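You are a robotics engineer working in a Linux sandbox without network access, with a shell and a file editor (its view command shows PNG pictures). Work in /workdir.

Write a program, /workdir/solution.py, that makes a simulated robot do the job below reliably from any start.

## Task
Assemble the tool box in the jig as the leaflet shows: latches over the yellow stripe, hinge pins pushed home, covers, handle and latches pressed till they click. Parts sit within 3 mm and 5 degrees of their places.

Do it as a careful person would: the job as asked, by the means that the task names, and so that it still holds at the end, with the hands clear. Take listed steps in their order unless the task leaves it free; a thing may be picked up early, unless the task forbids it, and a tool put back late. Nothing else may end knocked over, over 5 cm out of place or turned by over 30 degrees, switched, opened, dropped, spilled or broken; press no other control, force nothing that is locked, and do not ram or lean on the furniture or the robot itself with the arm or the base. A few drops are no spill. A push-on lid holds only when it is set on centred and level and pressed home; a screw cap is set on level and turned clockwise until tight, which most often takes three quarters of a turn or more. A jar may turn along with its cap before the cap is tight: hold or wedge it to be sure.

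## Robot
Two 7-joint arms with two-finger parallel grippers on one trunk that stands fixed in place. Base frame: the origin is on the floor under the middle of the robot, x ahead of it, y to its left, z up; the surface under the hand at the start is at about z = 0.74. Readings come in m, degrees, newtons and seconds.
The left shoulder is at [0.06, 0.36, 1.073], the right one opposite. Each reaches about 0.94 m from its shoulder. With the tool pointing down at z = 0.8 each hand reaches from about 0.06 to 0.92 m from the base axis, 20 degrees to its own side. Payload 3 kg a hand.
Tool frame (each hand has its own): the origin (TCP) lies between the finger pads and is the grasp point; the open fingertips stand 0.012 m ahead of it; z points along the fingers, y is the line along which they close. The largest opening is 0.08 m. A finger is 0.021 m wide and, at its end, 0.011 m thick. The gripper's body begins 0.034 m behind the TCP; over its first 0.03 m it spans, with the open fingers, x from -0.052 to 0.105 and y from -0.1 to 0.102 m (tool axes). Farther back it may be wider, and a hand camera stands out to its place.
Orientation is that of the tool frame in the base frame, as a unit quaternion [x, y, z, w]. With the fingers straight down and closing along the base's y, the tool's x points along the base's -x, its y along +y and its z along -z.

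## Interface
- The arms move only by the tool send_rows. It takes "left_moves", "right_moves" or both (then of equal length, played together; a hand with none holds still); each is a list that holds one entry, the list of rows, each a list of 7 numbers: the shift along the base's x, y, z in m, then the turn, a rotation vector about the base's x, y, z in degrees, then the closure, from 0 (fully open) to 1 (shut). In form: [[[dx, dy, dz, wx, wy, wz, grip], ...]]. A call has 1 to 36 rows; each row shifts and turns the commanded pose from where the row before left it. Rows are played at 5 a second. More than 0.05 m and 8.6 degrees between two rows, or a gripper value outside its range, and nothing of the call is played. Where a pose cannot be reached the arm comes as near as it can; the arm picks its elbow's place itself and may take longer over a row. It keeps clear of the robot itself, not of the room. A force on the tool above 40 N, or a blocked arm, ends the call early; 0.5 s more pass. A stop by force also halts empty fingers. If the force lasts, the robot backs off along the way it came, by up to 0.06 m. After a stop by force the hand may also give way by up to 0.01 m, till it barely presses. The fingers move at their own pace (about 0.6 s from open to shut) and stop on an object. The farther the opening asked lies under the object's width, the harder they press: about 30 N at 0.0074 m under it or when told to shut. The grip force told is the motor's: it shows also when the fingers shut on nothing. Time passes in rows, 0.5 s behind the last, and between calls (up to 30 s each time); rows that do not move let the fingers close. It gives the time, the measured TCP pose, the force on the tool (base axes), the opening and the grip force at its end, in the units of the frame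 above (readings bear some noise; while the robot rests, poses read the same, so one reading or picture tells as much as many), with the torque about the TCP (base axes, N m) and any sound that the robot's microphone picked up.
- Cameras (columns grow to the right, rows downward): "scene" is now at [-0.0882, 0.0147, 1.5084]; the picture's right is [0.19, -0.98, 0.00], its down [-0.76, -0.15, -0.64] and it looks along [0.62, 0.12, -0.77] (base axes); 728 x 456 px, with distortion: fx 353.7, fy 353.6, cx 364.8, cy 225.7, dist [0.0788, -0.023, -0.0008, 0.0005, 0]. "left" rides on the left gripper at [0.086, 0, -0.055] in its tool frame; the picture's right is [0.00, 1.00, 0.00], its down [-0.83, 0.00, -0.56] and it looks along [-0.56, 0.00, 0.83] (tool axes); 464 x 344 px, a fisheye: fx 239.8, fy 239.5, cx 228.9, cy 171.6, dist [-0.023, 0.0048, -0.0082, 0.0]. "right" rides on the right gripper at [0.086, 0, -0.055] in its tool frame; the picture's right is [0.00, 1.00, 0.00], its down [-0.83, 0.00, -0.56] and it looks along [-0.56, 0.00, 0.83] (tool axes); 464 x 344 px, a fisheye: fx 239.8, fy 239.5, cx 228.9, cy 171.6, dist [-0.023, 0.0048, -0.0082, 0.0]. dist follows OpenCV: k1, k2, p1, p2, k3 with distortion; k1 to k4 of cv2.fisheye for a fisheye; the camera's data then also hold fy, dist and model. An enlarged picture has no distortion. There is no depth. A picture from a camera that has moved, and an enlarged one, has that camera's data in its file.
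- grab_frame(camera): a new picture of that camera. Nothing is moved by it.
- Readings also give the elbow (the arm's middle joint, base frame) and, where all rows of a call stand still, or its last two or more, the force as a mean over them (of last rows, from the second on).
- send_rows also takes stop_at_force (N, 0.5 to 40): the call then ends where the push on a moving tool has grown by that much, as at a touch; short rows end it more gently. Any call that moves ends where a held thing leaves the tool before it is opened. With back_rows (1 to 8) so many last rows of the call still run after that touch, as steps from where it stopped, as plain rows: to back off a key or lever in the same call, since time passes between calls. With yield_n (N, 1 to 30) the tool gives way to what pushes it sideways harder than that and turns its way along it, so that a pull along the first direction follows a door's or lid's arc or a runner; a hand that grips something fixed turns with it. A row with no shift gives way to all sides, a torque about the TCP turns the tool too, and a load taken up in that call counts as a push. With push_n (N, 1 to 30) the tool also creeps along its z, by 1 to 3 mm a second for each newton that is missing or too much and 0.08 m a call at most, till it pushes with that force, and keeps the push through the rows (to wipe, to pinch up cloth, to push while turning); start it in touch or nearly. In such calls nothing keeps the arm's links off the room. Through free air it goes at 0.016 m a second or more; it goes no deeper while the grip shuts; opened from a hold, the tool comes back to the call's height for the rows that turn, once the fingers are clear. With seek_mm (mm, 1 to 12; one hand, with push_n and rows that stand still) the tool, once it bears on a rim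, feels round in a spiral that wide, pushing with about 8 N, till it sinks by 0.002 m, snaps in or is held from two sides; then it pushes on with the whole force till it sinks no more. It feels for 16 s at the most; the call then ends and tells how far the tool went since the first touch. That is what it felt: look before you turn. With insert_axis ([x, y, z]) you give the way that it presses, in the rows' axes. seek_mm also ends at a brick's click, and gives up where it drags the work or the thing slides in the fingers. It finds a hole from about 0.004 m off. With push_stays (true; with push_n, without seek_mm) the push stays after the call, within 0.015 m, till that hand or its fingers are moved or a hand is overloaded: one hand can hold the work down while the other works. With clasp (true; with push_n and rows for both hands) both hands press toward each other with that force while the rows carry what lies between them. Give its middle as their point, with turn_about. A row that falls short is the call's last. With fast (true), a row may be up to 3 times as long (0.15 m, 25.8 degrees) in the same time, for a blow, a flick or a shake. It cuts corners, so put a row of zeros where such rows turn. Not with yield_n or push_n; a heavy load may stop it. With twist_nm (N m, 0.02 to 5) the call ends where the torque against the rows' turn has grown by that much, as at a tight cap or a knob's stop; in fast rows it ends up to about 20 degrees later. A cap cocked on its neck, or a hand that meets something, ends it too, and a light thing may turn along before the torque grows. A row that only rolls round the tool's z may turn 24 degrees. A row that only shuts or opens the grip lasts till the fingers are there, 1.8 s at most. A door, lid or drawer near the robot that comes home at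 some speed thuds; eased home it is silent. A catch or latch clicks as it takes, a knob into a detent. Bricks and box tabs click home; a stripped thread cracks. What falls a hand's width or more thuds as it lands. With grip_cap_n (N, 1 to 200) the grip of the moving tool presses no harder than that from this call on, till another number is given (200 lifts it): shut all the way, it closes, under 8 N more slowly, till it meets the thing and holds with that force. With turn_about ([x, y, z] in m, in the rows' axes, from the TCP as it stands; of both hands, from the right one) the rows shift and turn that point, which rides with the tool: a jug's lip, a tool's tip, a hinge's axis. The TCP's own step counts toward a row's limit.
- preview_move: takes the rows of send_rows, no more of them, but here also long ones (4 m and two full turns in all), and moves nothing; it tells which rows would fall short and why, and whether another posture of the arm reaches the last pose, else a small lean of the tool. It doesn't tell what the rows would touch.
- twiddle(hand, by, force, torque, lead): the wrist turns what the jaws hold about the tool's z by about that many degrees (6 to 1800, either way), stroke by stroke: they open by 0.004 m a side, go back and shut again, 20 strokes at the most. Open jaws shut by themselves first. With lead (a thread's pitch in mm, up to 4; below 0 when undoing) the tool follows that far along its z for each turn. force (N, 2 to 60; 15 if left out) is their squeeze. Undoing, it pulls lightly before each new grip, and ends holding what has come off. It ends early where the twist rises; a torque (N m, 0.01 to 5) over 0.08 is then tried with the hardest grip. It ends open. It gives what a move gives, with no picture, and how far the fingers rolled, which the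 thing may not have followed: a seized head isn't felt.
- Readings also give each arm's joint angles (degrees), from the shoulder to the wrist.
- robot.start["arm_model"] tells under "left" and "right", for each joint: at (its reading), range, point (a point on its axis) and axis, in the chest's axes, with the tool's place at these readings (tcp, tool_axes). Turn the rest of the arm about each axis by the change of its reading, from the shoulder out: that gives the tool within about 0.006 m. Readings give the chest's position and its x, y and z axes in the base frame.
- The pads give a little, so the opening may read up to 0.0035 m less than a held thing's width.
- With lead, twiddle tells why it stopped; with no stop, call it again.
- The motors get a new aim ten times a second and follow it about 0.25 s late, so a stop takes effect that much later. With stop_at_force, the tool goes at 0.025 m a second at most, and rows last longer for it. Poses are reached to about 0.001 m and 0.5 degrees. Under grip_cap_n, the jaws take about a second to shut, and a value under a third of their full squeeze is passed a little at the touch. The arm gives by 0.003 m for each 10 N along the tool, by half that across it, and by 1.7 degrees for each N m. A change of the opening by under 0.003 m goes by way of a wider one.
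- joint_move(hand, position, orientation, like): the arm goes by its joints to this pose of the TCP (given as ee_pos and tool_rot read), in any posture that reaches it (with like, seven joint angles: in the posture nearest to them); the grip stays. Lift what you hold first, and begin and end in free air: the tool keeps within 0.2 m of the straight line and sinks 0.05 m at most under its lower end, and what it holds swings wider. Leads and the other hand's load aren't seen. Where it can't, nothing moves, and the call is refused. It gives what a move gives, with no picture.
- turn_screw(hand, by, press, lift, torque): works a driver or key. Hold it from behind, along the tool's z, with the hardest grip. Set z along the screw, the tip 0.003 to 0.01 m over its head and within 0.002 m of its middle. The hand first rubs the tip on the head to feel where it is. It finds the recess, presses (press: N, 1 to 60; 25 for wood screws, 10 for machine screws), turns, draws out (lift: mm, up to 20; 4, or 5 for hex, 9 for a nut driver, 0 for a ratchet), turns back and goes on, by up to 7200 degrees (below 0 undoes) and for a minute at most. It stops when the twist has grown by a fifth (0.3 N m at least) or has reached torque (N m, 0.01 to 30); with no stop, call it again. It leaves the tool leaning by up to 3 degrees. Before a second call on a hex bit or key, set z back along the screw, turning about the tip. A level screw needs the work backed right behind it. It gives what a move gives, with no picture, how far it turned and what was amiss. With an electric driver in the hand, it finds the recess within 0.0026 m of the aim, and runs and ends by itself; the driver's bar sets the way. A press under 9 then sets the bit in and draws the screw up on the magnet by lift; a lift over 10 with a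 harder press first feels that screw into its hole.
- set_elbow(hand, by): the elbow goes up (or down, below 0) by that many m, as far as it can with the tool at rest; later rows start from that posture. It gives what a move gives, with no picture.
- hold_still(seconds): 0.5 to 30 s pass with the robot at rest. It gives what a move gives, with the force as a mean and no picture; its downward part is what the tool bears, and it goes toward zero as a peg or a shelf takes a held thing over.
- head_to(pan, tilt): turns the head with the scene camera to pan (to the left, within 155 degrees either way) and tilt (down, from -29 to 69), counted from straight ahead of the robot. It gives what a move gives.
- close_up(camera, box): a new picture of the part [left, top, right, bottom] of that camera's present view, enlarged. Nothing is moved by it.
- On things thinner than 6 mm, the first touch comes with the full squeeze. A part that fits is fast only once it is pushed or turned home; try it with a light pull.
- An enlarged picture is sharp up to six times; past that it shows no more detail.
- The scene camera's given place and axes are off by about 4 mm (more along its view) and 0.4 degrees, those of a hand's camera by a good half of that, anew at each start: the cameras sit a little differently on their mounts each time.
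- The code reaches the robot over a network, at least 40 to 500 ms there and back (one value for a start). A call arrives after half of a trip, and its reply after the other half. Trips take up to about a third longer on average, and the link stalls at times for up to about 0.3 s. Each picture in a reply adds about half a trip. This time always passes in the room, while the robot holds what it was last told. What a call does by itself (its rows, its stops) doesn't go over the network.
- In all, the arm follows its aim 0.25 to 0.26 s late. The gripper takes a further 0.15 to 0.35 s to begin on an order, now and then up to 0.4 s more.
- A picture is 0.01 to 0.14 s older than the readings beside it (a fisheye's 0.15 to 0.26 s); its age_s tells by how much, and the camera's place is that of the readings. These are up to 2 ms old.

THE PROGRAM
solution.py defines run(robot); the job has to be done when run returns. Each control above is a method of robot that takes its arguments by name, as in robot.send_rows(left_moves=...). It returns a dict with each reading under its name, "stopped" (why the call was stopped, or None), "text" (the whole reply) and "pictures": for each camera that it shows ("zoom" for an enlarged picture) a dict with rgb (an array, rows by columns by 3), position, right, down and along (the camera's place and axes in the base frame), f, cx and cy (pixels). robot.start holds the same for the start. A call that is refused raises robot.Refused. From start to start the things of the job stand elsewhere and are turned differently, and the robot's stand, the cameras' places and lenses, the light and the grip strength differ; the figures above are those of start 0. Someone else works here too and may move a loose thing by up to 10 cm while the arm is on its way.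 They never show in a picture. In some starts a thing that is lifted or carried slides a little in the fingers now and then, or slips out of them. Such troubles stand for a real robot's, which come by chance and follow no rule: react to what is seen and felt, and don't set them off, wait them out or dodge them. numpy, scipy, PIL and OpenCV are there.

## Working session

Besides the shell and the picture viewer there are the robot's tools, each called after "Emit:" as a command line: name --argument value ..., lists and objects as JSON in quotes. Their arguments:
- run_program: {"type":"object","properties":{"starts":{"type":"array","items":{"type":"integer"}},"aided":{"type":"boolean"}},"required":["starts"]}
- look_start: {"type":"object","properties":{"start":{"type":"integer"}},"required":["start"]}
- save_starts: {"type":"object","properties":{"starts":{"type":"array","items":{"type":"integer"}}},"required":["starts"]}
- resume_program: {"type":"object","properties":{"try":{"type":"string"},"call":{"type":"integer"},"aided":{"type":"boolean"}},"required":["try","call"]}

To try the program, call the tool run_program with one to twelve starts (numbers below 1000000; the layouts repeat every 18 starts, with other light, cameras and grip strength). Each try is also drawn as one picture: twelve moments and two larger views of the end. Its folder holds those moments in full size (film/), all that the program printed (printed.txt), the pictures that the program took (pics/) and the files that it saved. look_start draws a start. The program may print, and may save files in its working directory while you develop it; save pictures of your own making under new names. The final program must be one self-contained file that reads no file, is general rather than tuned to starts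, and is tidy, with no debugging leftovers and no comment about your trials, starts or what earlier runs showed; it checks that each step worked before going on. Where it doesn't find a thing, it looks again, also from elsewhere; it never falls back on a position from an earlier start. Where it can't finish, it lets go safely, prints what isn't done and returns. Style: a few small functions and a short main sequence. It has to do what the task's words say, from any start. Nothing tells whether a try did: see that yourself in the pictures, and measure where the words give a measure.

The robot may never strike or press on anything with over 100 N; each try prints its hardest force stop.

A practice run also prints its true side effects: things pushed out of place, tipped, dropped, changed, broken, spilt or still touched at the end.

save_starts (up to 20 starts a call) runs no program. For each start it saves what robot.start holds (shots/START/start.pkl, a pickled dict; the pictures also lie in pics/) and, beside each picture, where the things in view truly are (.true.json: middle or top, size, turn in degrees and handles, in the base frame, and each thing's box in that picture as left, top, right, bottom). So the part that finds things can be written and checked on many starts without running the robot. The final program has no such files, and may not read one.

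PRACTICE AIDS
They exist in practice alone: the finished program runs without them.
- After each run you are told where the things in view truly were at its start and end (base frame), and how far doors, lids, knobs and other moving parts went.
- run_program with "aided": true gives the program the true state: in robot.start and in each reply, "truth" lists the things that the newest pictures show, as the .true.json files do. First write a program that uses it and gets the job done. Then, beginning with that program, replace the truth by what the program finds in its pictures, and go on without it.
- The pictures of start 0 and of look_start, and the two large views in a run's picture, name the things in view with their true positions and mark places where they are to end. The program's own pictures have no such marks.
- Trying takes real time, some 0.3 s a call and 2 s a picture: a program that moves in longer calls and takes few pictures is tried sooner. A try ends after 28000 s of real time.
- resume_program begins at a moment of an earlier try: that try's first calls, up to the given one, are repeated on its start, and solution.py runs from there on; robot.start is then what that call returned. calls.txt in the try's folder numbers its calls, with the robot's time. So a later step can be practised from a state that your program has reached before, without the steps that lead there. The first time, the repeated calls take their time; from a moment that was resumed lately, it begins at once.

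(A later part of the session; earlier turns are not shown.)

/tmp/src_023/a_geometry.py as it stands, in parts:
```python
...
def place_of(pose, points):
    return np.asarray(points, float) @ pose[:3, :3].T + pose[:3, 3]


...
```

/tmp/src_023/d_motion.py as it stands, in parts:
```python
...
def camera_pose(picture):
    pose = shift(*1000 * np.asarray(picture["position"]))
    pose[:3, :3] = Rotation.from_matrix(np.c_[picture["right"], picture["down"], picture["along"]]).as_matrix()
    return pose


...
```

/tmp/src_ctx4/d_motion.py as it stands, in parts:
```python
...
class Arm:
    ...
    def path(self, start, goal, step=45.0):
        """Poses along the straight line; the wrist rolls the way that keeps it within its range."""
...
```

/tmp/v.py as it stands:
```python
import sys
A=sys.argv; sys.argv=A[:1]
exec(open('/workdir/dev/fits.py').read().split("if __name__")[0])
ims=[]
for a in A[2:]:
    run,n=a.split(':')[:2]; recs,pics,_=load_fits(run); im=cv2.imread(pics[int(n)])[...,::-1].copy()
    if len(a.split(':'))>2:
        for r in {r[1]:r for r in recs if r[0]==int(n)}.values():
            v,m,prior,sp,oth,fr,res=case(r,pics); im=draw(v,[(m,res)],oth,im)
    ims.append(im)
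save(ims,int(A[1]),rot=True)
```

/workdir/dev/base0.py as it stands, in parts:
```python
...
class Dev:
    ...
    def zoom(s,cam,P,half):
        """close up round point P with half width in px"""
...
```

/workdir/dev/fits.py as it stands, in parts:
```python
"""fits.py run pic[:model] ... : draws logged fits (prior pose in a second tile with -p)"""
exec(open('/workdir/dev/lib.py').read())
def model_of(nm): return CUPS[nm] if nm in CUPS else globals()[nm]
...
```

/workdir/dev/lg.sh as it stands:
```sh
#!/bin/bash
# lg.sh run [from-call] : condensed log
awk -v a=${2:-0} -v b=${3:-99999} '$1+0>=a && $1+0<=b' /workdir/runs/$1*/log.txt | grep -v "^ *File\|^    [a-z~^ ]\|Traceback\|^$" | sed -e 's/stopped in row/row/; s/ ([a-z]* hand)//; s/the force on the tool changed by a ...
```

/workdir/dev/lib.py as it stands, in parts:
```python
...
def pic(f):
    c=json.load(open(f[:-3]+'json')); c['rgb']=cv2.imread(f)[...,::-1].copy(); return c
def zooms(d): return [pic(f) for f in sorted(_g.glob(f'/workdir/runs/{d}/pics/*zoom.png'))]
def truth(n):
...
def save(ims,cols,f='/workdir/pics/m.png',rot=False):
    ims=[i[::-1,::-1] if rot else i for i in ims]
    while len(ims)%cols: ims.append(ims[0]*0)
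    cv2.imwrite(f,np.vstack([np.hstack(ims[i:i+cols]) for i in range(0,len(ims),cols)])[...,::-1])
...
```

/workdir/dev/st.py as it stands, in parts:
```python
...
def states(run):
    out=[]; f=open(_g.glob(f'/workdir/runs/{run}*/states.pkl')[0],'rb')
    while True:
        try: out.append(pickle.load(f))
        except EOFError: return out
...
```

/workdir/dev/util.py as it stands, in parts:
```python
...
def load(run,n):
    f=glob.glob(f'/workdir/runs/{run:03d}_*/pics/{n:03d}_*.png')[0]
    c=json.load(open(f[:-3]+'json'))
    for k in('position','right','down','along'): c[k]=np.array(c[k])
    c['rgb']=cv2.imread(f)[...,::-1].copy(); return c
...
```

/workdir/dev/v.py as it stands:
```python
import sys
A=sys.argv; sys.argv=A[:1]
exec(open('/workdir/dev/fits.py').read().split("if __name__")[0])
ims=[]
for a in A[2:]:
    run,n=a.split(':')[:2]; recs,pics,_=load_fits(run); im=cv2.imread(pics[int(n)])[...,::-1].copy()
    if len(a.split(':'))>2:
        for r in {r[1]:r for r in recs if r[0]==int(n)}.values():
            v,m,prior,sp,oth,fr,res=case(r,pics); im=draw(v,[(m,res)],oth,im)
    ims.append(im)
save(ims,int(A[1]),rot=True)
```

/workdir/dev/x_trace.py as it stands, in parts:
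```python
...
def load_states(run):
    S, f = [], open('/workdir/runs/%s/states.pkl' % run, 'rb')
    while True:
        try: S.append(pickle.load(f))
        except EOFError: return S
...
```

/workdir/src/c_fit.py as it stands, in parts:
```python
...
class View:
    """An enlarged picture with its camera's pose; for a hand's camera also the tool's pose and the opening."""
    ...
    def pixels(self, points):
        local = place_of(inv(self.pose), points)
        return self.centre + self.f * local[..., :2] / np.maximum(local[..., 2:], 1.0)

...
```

View /workdir/runs/029_start26/film.png

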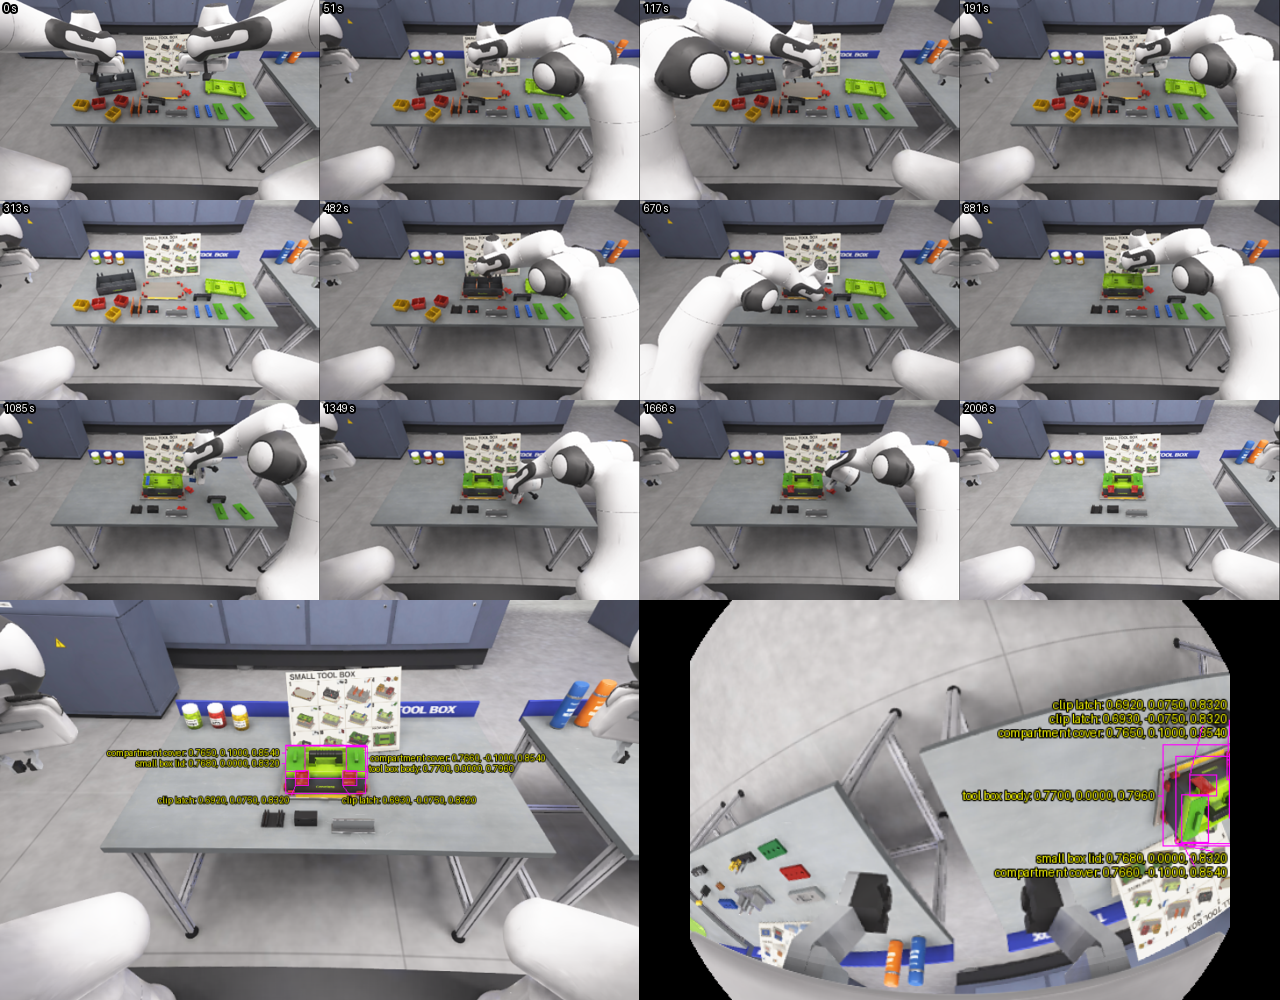

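```bash
cd /workdir && cat > /tmp/t7.py <<'EOF'
exec(open('/workdir/dev/lib.py').read())
def load_states(run):
    S, f = [], open(run+'/states.pkl', 'rb')
    while True:
        try: S.append(pickle.load(f))
        except EOFError: return S
ims={}
for d in sorted(_g.glob('/workdir/runs/0*_start*'))[::-1]:
    s=int(d.split('start')[1])%18
    if s in ims or not os.path.exists(d+'/states.pkl'): continue
    fs=sorted(_g.glob(d+'/pics/*zoom.png'))
    if not fs: continue
    try: st=load_states(d)[0][1]
    except Exception: continue
    L=[p for n,p,k,l in st['things'] if n=='LEAFLET']
    if not L: continue
    best=None
    for f in fs[:14]:
        p=pic(f)
        if p['rgb'].shape[1]!=728: continue
        v=View(p,st['fix']@camera_pose(p))
        q=v.pixels(place_of(L[0],[(-210,148.5,257),(210,148.5,257),(210,0,0),(-210,0,0)]))
        H_=cv2.getPerspectiveTransform(np.float32(q),np.float32([(0,0),(420,0),(420,297),(0,297)]))
        im=cv2.warpPerspective(p['rgb'],H_,(420,297)); sc=(im.sum(2)>0)[:200].mean()**4*v.f
        if best is None or sc>best[0]: best=(sc,im)
    if best: ims[s]=cv2.putText(best[1].copy(),str(s),(5,290),0,1,(255,0,255),2)
print(sorted(ims)); save([ims[k] for k in sorted(ims)],4)
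EOF
python /tmp/t7.py
```

```text
[0, 2, 3, 6, 8, 10, 14, 15]
```

View /workdir/pics/m.png

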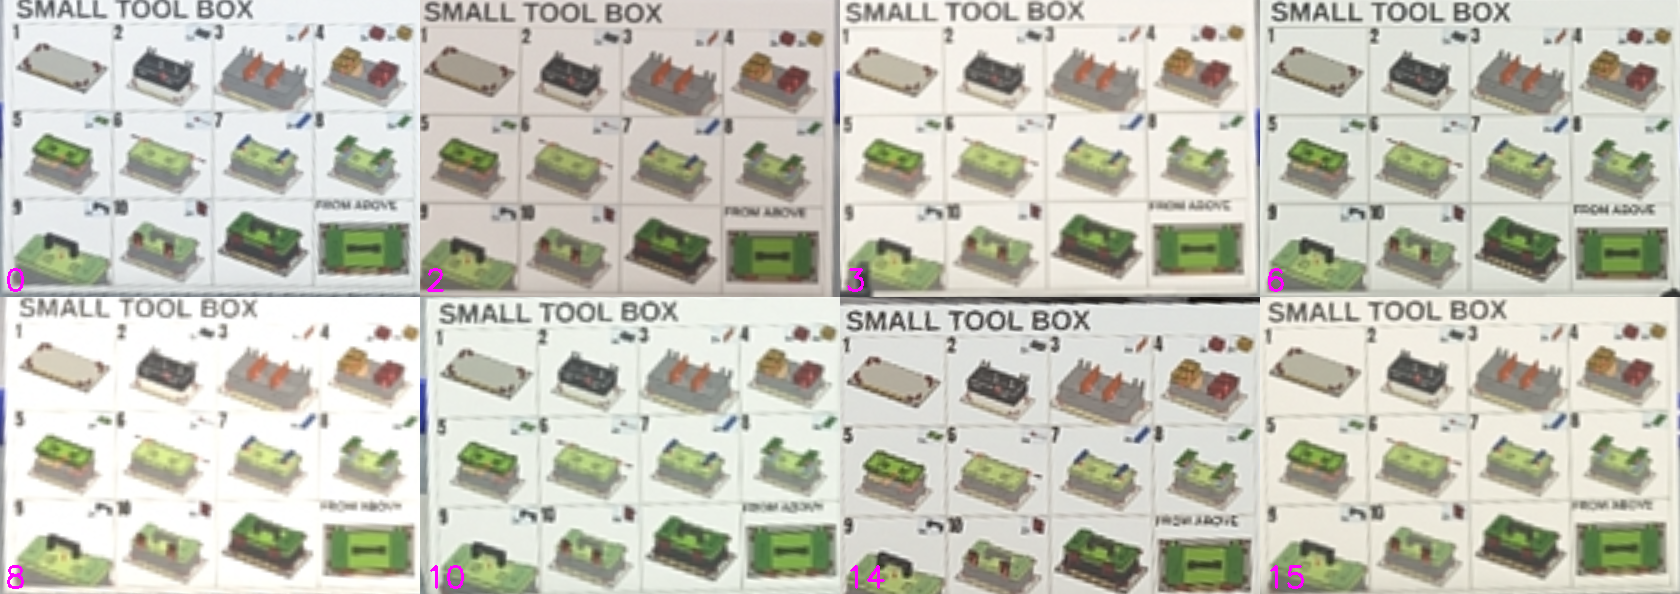

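```bash
cd /workdir && W=200 dev/lg.sh 029_start32 60 470 | grep -v "study\|fit " | head -70; grep -E "^(11[7-9]|1[23][0-9]) " runs/029_start32/all.txt | cut -c1-90
```

```text
 61 109.3 search LATCH@[823 -167 747] 
 88 152.1 examined latch [80, 84, 88] [816.3 -162.5 763.3] (array([807.7, -164.7, 758.2]), [-0.02, 1.0, 0.04], 103) real 15
 88 152.1 search LATCH@[829 -80 747] 
112 195.1 examined latch [104, 108, 112] [816.6 -83.9 763.5] (array([823.7, -81.9, 754.9]), [-0.15, 0.98, -0.15], 45) real 18
112 195.1 === assemble body [0 0 0] real 256
112 195.1 set_aside LATCH@[808 -165 758]
116 215.1 pick LATCH@[808 -165 758] Hold(right c14.4 w13 at [815 -167 771] spin -76 lean [15 1] post [11 66 0 57 17 55 78])
119 223.1 closed 11.1 of 12.7 F [0 0.5 0.2]
120 225.0 ! right row 5: TOUCH [] at [814.9 -166.8 770.4] F [1.6, -1.1, -0.5] w 11.1
126 245.6 ! right row 12: the force on the tool passed its limit at 41 N (the readings are from after the stop) [] at [818.4 -165.6 771.6] F [-6.7, -2.4, 1.6] w 11.3
131 263.1 ! right row 13: the force on the tool passed its limit at 40 N (the readings are from after the stop) [] at [821.8 -165 776.4] F [-11.5, -2.1, -0.4] w 12.0
132 266.7 TROUBLE the latch has slipped out of the fingers
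142 278.5 search LATCH@[819 -162 768] 
166 317.5 examined latch [158, 162, 166] [822.7 -160.9 762.3] (array([813 , -163.2, 758.7]), [-0.04, 0.99, 0.11], 104) real 53
166 317.5 === assemble body [0 0 0] real 413
166 317.5 set_aside LATCH@[813 -163 759]
170 354.8 pick LATCH@[813 -164 759] Hold(right c11.8 w13 at [819 -165 772] spin 104 lean [15 -3] post [12 64 0 62 18 48 -103])
173 362.2 closed 11.3 of 12.7 F [3 0.7 -0.1]
174 363.8 ! right row 4: the force on the tool passed its limit at 40 N (the readings are from after the stop) [] at [819.1 -165.5 777.6] F [1.2, -0.3, 1.8] w 11.2
176 370.3 ! right row 10: the force on the tool passed its limit at 40 N (the readings are from after the stop) [] at [821 -165.3 780.8] F [-0.2, -1.4, 2.4] w 0.1
176 370.3 TROUBLE the latch has slipped out of the fingers
188 383.0 search LATCH@[815 -164 767] 
212 421.9 examined latch [204, 208, 212] [822.3 -161.1 763.2] (array([812.9, -163.3, 759.1]), [-0.04, 1.0, 0.08], 104) real 0
212 421.9 === assemble body [0 0 0] real 502
212 421.9 set_aside LATCH@[813 -163 759]
216 432.2 pick LATCH@[813 -163 759] Hold(right c18.0 w13 at [819 -161 770] spin 104 lean [-1 -5] post [15 65 0 61 -2 49 -87])
219 440.1 closed 11.0 of 12.7 F [1.3 0.8 2.7]
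220 441.8 ! right row 5: the force on the tool passed its limit at 40 N (the readings are from after the stop) [] at [817.8 -161.2 778.7] F [-0.4, 0.0, 1.7] w 0.0
220 441.8 TROUBLE the latch has slipped out of the fingers
221 443.3 ! left row 2: the force on the tool passed its limit at 40 N (the readings are from after the stop) [] at [379.7 540 1129] F [-1.1, -0.8, 0.1] w 80.1
229 450.9 search LATCH@[812 -163 768] 
253 489.2 examined latch [245, 249, 253] [819.9 -161.3 763] (array([811.2, -163.9, 758.9]), [-0.04, 1.0, 0.06], 105) real 1
253 489.2 === assemble body [0 0 0] real 569
253 489.2 set_aside LATCH@[811 -164 759]
257 499.9 pick LATCH@[812 -164 759] Hold(right c19.7 w13 at [818 -162 769] spin -75 lean [-1 -4] post [15 65 0 59 -2 51 91])
259 507.1 ! right row 8: TOUCH [] at [818.1 -162.1 769.2] F [0.3, 0.0, 0.8] w 24.5
260 508.4 ! right row 1: the force on the tool passed its limit at 40 N (the readings are from after the stop) [] at [817.4 -162.1 769.1] F [-1.2, -0.6, 0.6] w 11.4
260 508.4 closed 11.4 of 12.7 F [-1.2 -0.6 0.6]
261 510.5 set_down Hold(right c4.2 w13 at [693 -559 757] spin 29 lean [0 0] post [-17 46 0 98 0 35 -47])
262 511.7 ! right row 2: the force on the tool passed its limit at 40 N (the readings are from after the stop) [] at [815.5 -162 778.3] F [0.7, 0.3, -0.3] w 0.0
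262 511.7 TROUBLE the latch has slipped out of the fingers
263 512.6 ! left row 1: the force on the tool passed its limit at 40 N (the readings are from after the stop) [] at [379.7 540.1 1129.4] F [-0.4, 0.2, 1.1] w 80.1
264 513.6 ! right row 1: the force on the tool passed its limit at 40 N (the readings are from after the stop) [] at [814.9 -162.2 779.2] F [0.4, 0.5, 1.5] w 0.0
271 519.9 search LATCH@[810 -164 768] 
295 560.5 examined latch [287, 291, 295] [819.8 -161 763.2] (array([811.1, -163.7, 759]), [-0.03, 1.0, 0.04], 107) real 0
295 560.5 === assemble body [0 0 0] real 641
295 560.5 set_aside LATCH@[811 -164 759]
299 571.8 pick LATCH@[811 -164 759] Hold(right c20.9 w13 at [816 -158 772] spin 106 lean [-16 -7] post [18 67 0 56 -21 56 -76])
302 579.5 closed 11.0 of 12.7 F [1.9 0.4 0]
303 581.5 ! right row 5: TOUCH [] at [816.3 -158.7 771.3] F [2.0, 1.1, -0.1] w 11.0
309 600.0 ! right row 1: the force on the tool passed its limit at 40 N (the readings are from after the stop) [] at [819 -156.6 778.7] F [-10.6, 0.3, 13.1] w 11.8
310 601.2 ! right row 2: the force on the tool passed its limit at 40 N (the readings are from after the stop) [] at [819.9 -156.4 780.6] F [-0.4, 1.3, 2.2] w 0.3
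310 601.2 TROUBLE the latch has slipped out of the fingers
320 614.0 search LATCH@[815 -161 768] 
344 652.1 examined latch [336, 340, 344] [833 -162.5 757.5] (array([834.8, -161.5, 746.8]), [-0.0, 1.0, 0.0], 93) real 10
344 652.1 === assemble body [0 0 0] real 735
344 652.1 set_aside LATCH@[825 -82 755]
348 669.4 pick LATCH@[824 -82 755] Hold(right c12.0 w13 at [827 -91 768] spin 41 lean [22 -11] post [17 66 0 62 29 36 -46])
351 676.9 closed 11.1 of 12.7 F [-0.2 -0.6 0.2]
352 678.7 set_down Hold(right c5.6 w13 at [658 -506 761] spin 89 lean [32 -0] post [-20 45 0 98 37 54 -137])
358 690.9 ! right row 8: TOUCH [] at [658.2 -506.9 762.6] F [-0.3, -0.6, 0.7] w 11.1
358 690.9 let go [449.7 -33.3 -10.9 -0.2 -127.4 -126.9] F [-0.3 -0.6 0.7]
367 708.4 pick BODY@[730 303 784] Hold(left c0.4 w2 at [662 302 800] spin -88 lean [-0 0] post [5 33 0 114 0 32 -83])
370 715.8 closed 2.9 of 2.5 F [0.1 0.4 -0.1]
371 717.6 insert Hold(left c0.0 w2 at [651 -50 812] spin -90 lean [0 0] post [34 49 0 83 0 47 -55]) JIG@[715 -50 761] [0 0 0 0 0 0]
380 733.5 let go [1 -0.5 1.2 -0 -0 0] F [-0.6 0.9 3.8]
384 738.4 off [0.1 -1 0.1]
384 738.4 === assemble divider [-43 0 4] real 819
388 746.4 pick DIVIDER@[538 93 772] Hold(left c0.2 w3 at [541 93 797] spin 0 lean [0 12] post [27 30 0 118 8 42 21])
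391 752.6 closed 2.2 of 3 F [0.6 -1.3 -0.4]
117 219.3 r 4  [ 813.5 -168.2  806.6] [0.0, -0.3, 0.2] 18.9 [11 61  0 61 18 56 78] 
118 221.7 r 8 6 [ 815.3 -166.8  770.9] [0.2, 0.9, 0.1] 18.9 [11 66  0 57 18 55 78] 
119 223.1 r 1  [ 815.  -166.8  770.3] [0.0, 0.5, 0.2] 11.1 [11 66  0 57 18 55 78] 
120 225.0 r 5 20 [ 814.9 -166.8  770.4] [1.6, -1.1, -0.5] 11.1 [11 66  0 57 18 55 78] STOP
121 228.9 r 15  [ 815.6 -166.5  770.4] [-18.9, -3.9, 2.1] 11.2 [11 67  0 55 18 56 78] 
122 232.3 r 13  [ 816.1 -166.2  770.4] [-22.5, -6.7, 3.9] 11.2 [11 68  0 55 17 57 78] 
123 235.7 r 13  [ 816.8 -165.8  770.4] [-26.1, -5.9, 4.0] 11.3 [11 68  0 54 17 57 78] 
124 239.1 r 13  [ 817.3 -165.8  770.7] [-22.9, -5.7, 3.0] 11.3 [11 68  0 54 17 57 78] 
125 242.5 r 13  [ 818.1 -165.6  770.8] [-22.7, -4.7, 1.4] 11.3 [11 68  0 53 17 58 78] 
126 245.6 r 13  [ 818.4 -165.6  771.6] [-6.7, -2.4, 1.6] 11.3 [11 68  0 53 17 58 78] STOP
127 249.4 r 15  [ 818.9 -165.5  771.7] [-20.7, -4.0, 5.1] 11.3 [11 69  0 51 17 59 78] 
128 252.8 r 13  [ 819.7 -165.1  771.5] [-22.6, -4.3, 4.0] 11.3 [11 70  0 50 17 60 78] 
129 256.2 r 13  [ 820.2 -164.9  771.8] [-24.2, -6.3, 4.0] 11.3 [11 70  0 50 17 60 79] 
130 259.6 r 13  [ 820.7 -164.7  772. ] [-21.2, -6.0, 1.8] 11.3 [11 70  0 50 17 60 79] 
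131 263.1 r 13  [ 821.8 -165.   776.4] [-11.5, -2.1, -0.4] 12.0 [11 70  0 49 17 61 79] STO
132 266.7 r 14  [ 826.1 -163.8  781. ] [-5.2, -0.9, 9.2] 0.0 [11 71  0 47 17 62 79] 
133 268.1 l 3  [ 379.6  539.9 1149.5] [0.9, 0.5, -0.1] 80.1 [-29 -35   0 140   0  74  -9] 
134 269.5 r 3  [ 824.8 -164.4  794.8] [0.1, 0.1, -0.2] 0.0 [11 68  0 49 17 62 79] 
135 270.8 r 2  [ 825.5 -163.7  860.6] [-0.5, 0.1, -1.4] 0.0 [11 62 -1 52 16 66 80] 
136 274.0 r 0  [ 685.4 -435.9 1115.9] [-0.1, 0.4, -0.9] 0.0 [-7 13 -2 95  8 72 36] 
137 276.4 r 0  [ 380.6 -539.8 1129.5] [0.0, -0.1, 0.8] 0.0 [-29 -34   0 143   0  71  -9] 
138 278.5 r 3  [ 379.8 -539.8 1129.8] [0.0, -0.6, -0.1] 0.0 [-29 -34   0 143   0  71  -9] 
```

```bash
cd /workdir && W=200 dev/lg.sh 029_start32 60 125 | grep "examined\|fit LATCH"; grep -n "" runs/029_start32/calls.txt | sed -n 112,122p; ls runs | tail -30
```

```text
 88 152.1 examined latch [80, 84, 88] [816.3 -162.5 763.3] (array([807.7, -164.7, 758.2]), [-0.02, 1.0, 0.04], 103) real 15
112 195.1 examined latch [104, 108, 112] [816.6 -83.9 763.5] (array([823.7, -81.9, 754.9]), [-0.15, 0.98, -0.15], 45) real 18
116 215.1 fit LATCH pic 116 d [0 -0 0 0 0 -0] q 0.00 0.00 mid [823.7 -81.9 754.9] yaw 44.8
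116 215.1 fit LATCH pic 116 d [0.7 -0.6 -0 -0 0 0.2] q 0.96 0.81 mid [808.4 -165.3 758.2] yaw 103.0
112:112 195.4 s close_up
113:113 211.5 s send_rows
114:114 213.7 s joint_move
115:115 215.1 s send_rows
116:116 215.4 s close_up
117:117 219.3 s send_rows
118:118 221.7 s send_rows
119:119 223.1 s send_rows
120:120 225.0 s send_rows
121:121 228.9 s send_rows
122:122 232.3 s send_rows
021_start9
022_start9
023_start1
023_start10
023_start11
023_start12
023_start14
023_start15
023_start16
023_start17
023_start2
023_start21
023_start27
023_start8
024_start14
025_start14
026_start14
027_start10
028_start10
029_start18
029_start20
029_start24
029_start26
029_start28
029_start32
029_start33
029_start39
030_start26
a1
a2
```

```bash
cd /workdir && python dev/v.py 3 029_start32:80 029_start32:84 029_start32:88 029_start32:116:d 029_start32:158 029_start32:162; W=200 dev/lg.sh 026_start14 | head -50; W=200 dev/lg.sh 025_start14 | head -20
```

```text
112 0.0 way [1 0.2 0] [815 -166.8 771.8]
113 235.6 pull True [0.6, 0.3, -0.2, -0.1, 0.2, 0.28] [-20.3 -3.2 6.6] [-0.01, -0.1, 0.08] 10.9
114 239.1 pull True [1.2, 0.3, 0.1, -0.11, 0.34, 0.46] [-21.9 -5.7 6.5] [0.03, -0.06, 0.16] 10.9
115 242.4 pull True [1.9, 0.6, 0.2, -0.13, 0.5, 0.48] [-26.2 -5.6 4.7] [0.03, -0.09, 0.17] 11.0
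116 245.7 pull True [2.4, 0.7, 0.3, -0.11, 0.34, 0.46] [-22.6 -5.3 1.8] [0.0, -0.12, 0.15] 11.0
117 249.0 pull True [3.0, 0.8, 0.4, -0.13, 0.5, 0.48] [-23.3 -7.1 3] [0.0, -0.16, 0.15] 11.0
118 252.3 pull True [3.6, 1.0, 0.5, -0.13, 0.5, 0.48] [-24.6 -5.5 1.8] [0.03, -0.11, 0.17] 11.0
119 255.7 pull True [4.2, 1.3, 0.6, -0.13, 0.5, 0.48] [-24.8 -6.8 0.9] [-0.03, -0.17, 0.17] 11.0
120 259.0 pull True [4.9, 1.2, 0.9, -0.13, 0.5, 0.48] [-24 -4.6 2.1] [0.03, -0.12, 0.13] 11.4
121 262.3 pull True [5.4, 1.6, 1.0, -0.13, 0.5, 0.48] [-25.6 -4.9 2.2] [0.02, -0.14, 0.12] 11.4
122 265.6 pull True [5.9, 1.6, 1.1, -0.11, 0.34, 0.46] [-24.2 -4.3 0] [-0.06, -0.17, 0.15] 11.4
124 269.1 ! right row 12: the force on the tool passed its limit at 40 N (the readings are from after the stop) [] at [825.5 -164.7 781] F [-0.9, 0.1, 1.3] w 0.1
124 269.1 pull False [10.5, 2.1, 9.2, -0.23, -0.13, 0.15] [-0.9 0.1 1.3] [-0.07, 0.02, 0.01] 0.1
125 270.2 ! right row 1: the force on the tool passed its limit at 40 N (the readings are from after the stop) ['heard: thud'] at [822.1 -165.9 781.4] F [-0.2, 0.2, 1.1] w 0.1
125 270.2 pull False [7.1, 0.9, 9.6, -0.37, 0.42, 0.22] [-0.2 0.2 1.1] [0.0, -0.01, 0.01] 0.1
126 274.4 pull True [11.7, 2.2, 9.2, -0.37, 0.4, 0.38] [-0.6 -0.8 0.7] [-0.01, -0.02, 0.01] 0.1
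127 278.1 pull True [17.2, 3.1, 9.1, -0.37, 0.4, 0.38] [0.1 0.4 0.6] [-0.02, -0.01, 0.02] 0.1
128 281.9 pull True [21.9, 4.9, 9.4, -0.37, 0.4, 0.38] [0.4 1.1 -1.2] [0.03, 0.0, 0.04] 0.1
129 283.4 ! right ['right hand out of reach, approached as far as the arm can: row 3 (row 3: the arm is stretched; short by 0.004 m and 0.0 degrees)'] at [836.9 -161.9 781.2] F [-0.3, -0.3, 0.2] w 0.1
129 283.4 pull False [21.9, 4.9, 9.4, -0.37, 0.4, 0.38] [-0.3 -0.3 0.2] [0.03, 0.0, 0.0] 0.1
130 284.5 ! right ['right hand out of reach, approached as far as the arm can: row 2 (row 2: the arm is stretched; short by 0.004 m and 0.0 degrees)'] at [837.4 -162.4 782.1] F [0.6, -0.1, 0.4] w 0.1
130 284.5 pull False [22.4, 4.4, 10.3, -0.37, 0.42, 0.22] [0.6 -0.1 0.4] [0.01, -0.02, -0.01] 0.1
131 285.6 ! right ['right hand out of reach, approached as far as the arm can: row 2 (row 2: the arm is stretched; short by 0.004 m and 0.0 degrees)'] at [837.4 -162.4 781.9] F [-1.2, -0.4, 0.0] w 0.1
131 285.6 pull False [22.4, 4.4, 10.1, -0.37, 0.4, 0.38] [-1.2 -0.4 0] [0.0, 0.0, 0.01] 0.1
132 286.9 ! right ['right hand out of reach, approached as far as the arm can: row 3 (row 3: the arm is stretched; short by 0.004 m and 0.0 degrees)'] at [838.1 -162.2 782.6] F [0.5, 0.1, 0.5] w 0.1
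132 286.9 pull False [23.1, 4.6, 10.8, -0.28, 0.35, 0.21] [0.5 0.1 0.5] [0.0, -0.01, 0.0] 0.1
133 288.0 ! right ['right hand out of reach, approached as far as the arm can: row 2 (row 2: the arm is stretched; short by 0.004 m and 0.0 degrees)'] at [838.4 -162.4 782.8] F [-0.4, 0.6, 0.8] w 0.1
133 288.0 pull False [23.4, 4.4, 11.0, -0.35, 0.26, 0.2] [-0.4 0.6 0.8] [-0.03, -0.04, 0.01] 0.1
135 289.7 ! right ['right hand out of reach, approached as far as the arm can: row 2 (row 2: the arm is stretched; short by 0.004 m and 0.0 degrees)'] at [838.3 -162.3 782.7] F [0.0, -0.6, 0.6] w 0.1
135 289.7 pull False [23.3, 4.5, 10.9, -0.35, 0.24, 0.36] [0 -0.6 0.6] [0.0, 0.04, 0.02] 0.1
136 291.0 ! right ['right hand out of reach, approached as far as the arm can: row 2 (row 2: the arm is stretched; short by 0.004 m and 0.0 degrees)'] at [838.9 -161.6 782.8] F [-0.8, 0.5, 0.4] w 0.1
136 291.0 pull False [23.9, 5.2, 11.0, -0.83, 0.04, 0.26] [-0.8 0.5 0.4] [-0.03, 0.0, 0.01] 0.1
137 294.8 pull True [24.5, 5.4, 12.3, -0.71, -0.18, 0.15] [0.8 0.2 -0.3] [0.01, 0.03, -0.02] 0.1
138 295.8 ! right ['right hand out of reach, approached as far as the arm can: row 1 (row 1: the arm is stretched; short by 0.003 m and 0.0 degrees)'] at [839.5 -161.4 784.1] F [0.0, 0.5, -0.5] w 0.1
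138 295.8 pull False [24.5, 5.4, 12.3, -0.71, -0.18, 0.15] [0 0.5 -0.5] [-0.01, -0.02, 0.05] 0.1
139 296.9 ! right ['right hand out of reach, approached as far as the arm can: row 2 (row 2: the arm is stretched; short by 0.004 m and 0.0 degrees)'] at [839.5 -161.4 784.1] F [0.2, -0.4, -0.1] w 0.1
139 296.9 pull False [24.5, 5.4, 12.3, -0.71, -0.18, 0.15] [0.2 -0.4 -0.1] [0.02, 0.0, 0.02] 0.1
140 298.2 ! right ['right hand out of reach, approached as far as the arm can: row 2 (row 2: the arm is stretched; short by 0.004 m and 0.0 degrees)'] at [839.5 -161.4 784.1] F [-0.3, 0.7, -0.6] w 0.1
140 298.2 pull False [24.5, 5.4, 12.3, -0.71, -0.18, 0.15] [-0.3 0.7 -0.6] [-0.05, 0.02, -0.02] 0.1
141 299.3 ! right ['right hand out of reach, approached as far as the arm can: row 2 (row 2: the arm is stretched; short by 0.004 m and 0.0 degrees)'] at [839.5 -161.4 784.1] F [0.2, 0.5, 0.3] w 0.1
141 299.3 pull False [24.5, 5.4, 12.3, -0.71, -0.18, 0.15] [0.2 0.5 0.3] [-0.01, -0.01, -0.03] 0.1
142 300.6 ! right ['right hand out of reach, approached as far as the arm can: row 2 (row 2: the arm is stretched; short by 0.004 m and 0.0 degrees)'] at [839.5 -161.3 784.1] F [-0.1, -0.2, -0.1] w 0.
142 300.6 pull False [24.5, 5.5, 12.3, -0.71, -0.18, 0.15] [-0.1 -0.2 -0.1] [0.03, -0.01, 0.01] 0.1
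143 301.8 ! right ['right hand out of reach, approached as far as the arm can: row 2 (row 2: the arm is stretched; short by 0.004 m and 0.0 degrees)'] at [839 -161.2 784.5] F [0.1, -1.0, -1.1] w 0.1
143 301.8 pull False [24.0, 5.6, 12.7, -0.68, -0.51, 0.18] [0.1 -1 -1.1] [-0.01, -0.02, 0.03] 0.1
144 305.6 pull True [25.8, 5.2, 12.6, -0.77, -0.44, 0.19] [-0.4 0 -0.1] [-0.01, 0.0, -0.01] 0.1
146 306.8 ! right ['right hand out of reach, approached as far as the arm can: row 1 (row 1: the arm is stretched; short by 0.004 m and 0.0 degrees)'] at [840.8 -161.6 784.4] F [0.4, 0.0, 0.0] w 0.1
146 306.8 pull False [25.8, 5.2, 12.6, -0.77, -0.44, 0.19] [0.4 0 0] [0.04, 0.02, 0.02] 0.1
147 308.0 ! right ['right hand out of reach, approached as far as the arm can: row 2 (row 2: the arm is stretched; short by 0.004 m and 0.0 degrees)'] at [840.7 -161.5 784.5] F [0.0, 0.4, 0.0] w 0.1
147 308.0 pull False [25.7, 5.3, 12.7, -0.77, -0.44, 0.19] [0 0.4 0] [-0.01, 0.02, 0.0] 0.1
112 0.0 way [1 0.2 0] [-0.2 1 -0] [815 -166.8 771.8]
113 0.0 seen [-0.81, -1.76, 0.45, -0.12, 0.59, 0.01] (np.float64(0.7926829268292683), np.float64(0.90625))
114 234.0 pull True [0.5, 0.2, -0.2, -0.25, 0.76, 0.26] [-32.4 -7.4 9.7] [-0.06, 0.05, 0.08] 11.0
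115 241.7 hold True [2.3, 0.8, 0.2, -0.13, 0.5, 0.48] [-27.4 -6.2 7.7] [-0.05, -0.05, 0.15] 11.0
116 249.4 hold True [3.4, 1.1, 0.5, -0.09, 0.18, 0.44] [-23 -3.9 7.3] [0.04, -0.13, 0.15] 11.0
117 257.2 hold True [4.6, 1.1, 0.9, -0.09, 0.03, 0.33] [-19.2 -3.7 6.1] [0.0, -0.12, 0.13] 11.0
118 258.9 back True [4.2, 0.9, 1.2, 0.07, -0.68, 0.24] [15.6 4.3 -0.5] [0.03, -0.13, -0.02] 11.0
119 258.9 seen [-0.66, 0.08, 0.46, -0.47, 0.11, 0.4] (np.float64(0.5166525525573784), np.float64(0.8356164383561644))
120 261.2 side 3 True [3.8, 0.8, 1.1, 0.08, -0.67, 0.17] [16.7 -0.7 0.7] [0.08, -0.12, -0.01] 11.0
121 263.1 side 6 True [3.6, 0.9, 1.0, 0.07, -0.53, 0.35] [13.9 -5.4 -1.1] [0.09, -0.07, 0.12] 11.0
122 265.0 side 8 True [3.3, 1.0, 1.0, -0.0, -0.62, 0.34] [15.7 -5.9 0] [0.12, -0.06, 0.17] 11.0
123 266.7 side 9.5 True [3.2, 1.4, 0.8, -0.0, -0.62, 0.34] [13.9 -9.2 -0.8] [0.11, -0.08, 0.24] 11.0
124 266.7 seen [0.1, -0.46, -0.65, 0.13, 0.25, 0.47] (np.float64(0.5418636209170102), np.float64(0.7534246575342466))
125 269.0 back True [3.0, 1.3, 0.7, 0.15, -0.59, 0.25] [12.9 5 0.7] [-0.01, -0.16, -0.05] 11.0
126 270.9 side -3 True [2.8, 1.1, 0.7, 0.16, -0.58, 0.18] [10.7 8.2 0.7] [-0.04, -0.18, -0.17] 11.0
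127 272.8 side -6 True [2.9, 0.8, 0.6, 0.14, -0.57, 0.09] [9.8 12.9 0.2] [-0.11, -0.2, -0.3] 11.0
128 274.7 side -8 True [2.8, 0.4, 0.6, 0.15, -0.56, 0.02] [7.6 15.6 -0.6] [-0.08, -0.23, -0.38] 11.0
129 276.4 side -9.5 True [2.5, 0.1, 0.8, 0.14, -0.55, -0.07] [7.5 17.1 0.1] [-0.12, -0.15, -0.45] 11.0
130 276.4 seen [-0.88, 0.08, 2.89, -0.43, -0.22, 0.85] (np.float64(0.7228915662650602), np.float64(0.859375))
131 278.7 back True [2.3, -0.1, 0.8, 0.14, -0.55, -0.07] [12 2.9 0.4] [-0.02, -0.13, -0.16] 11.0
```

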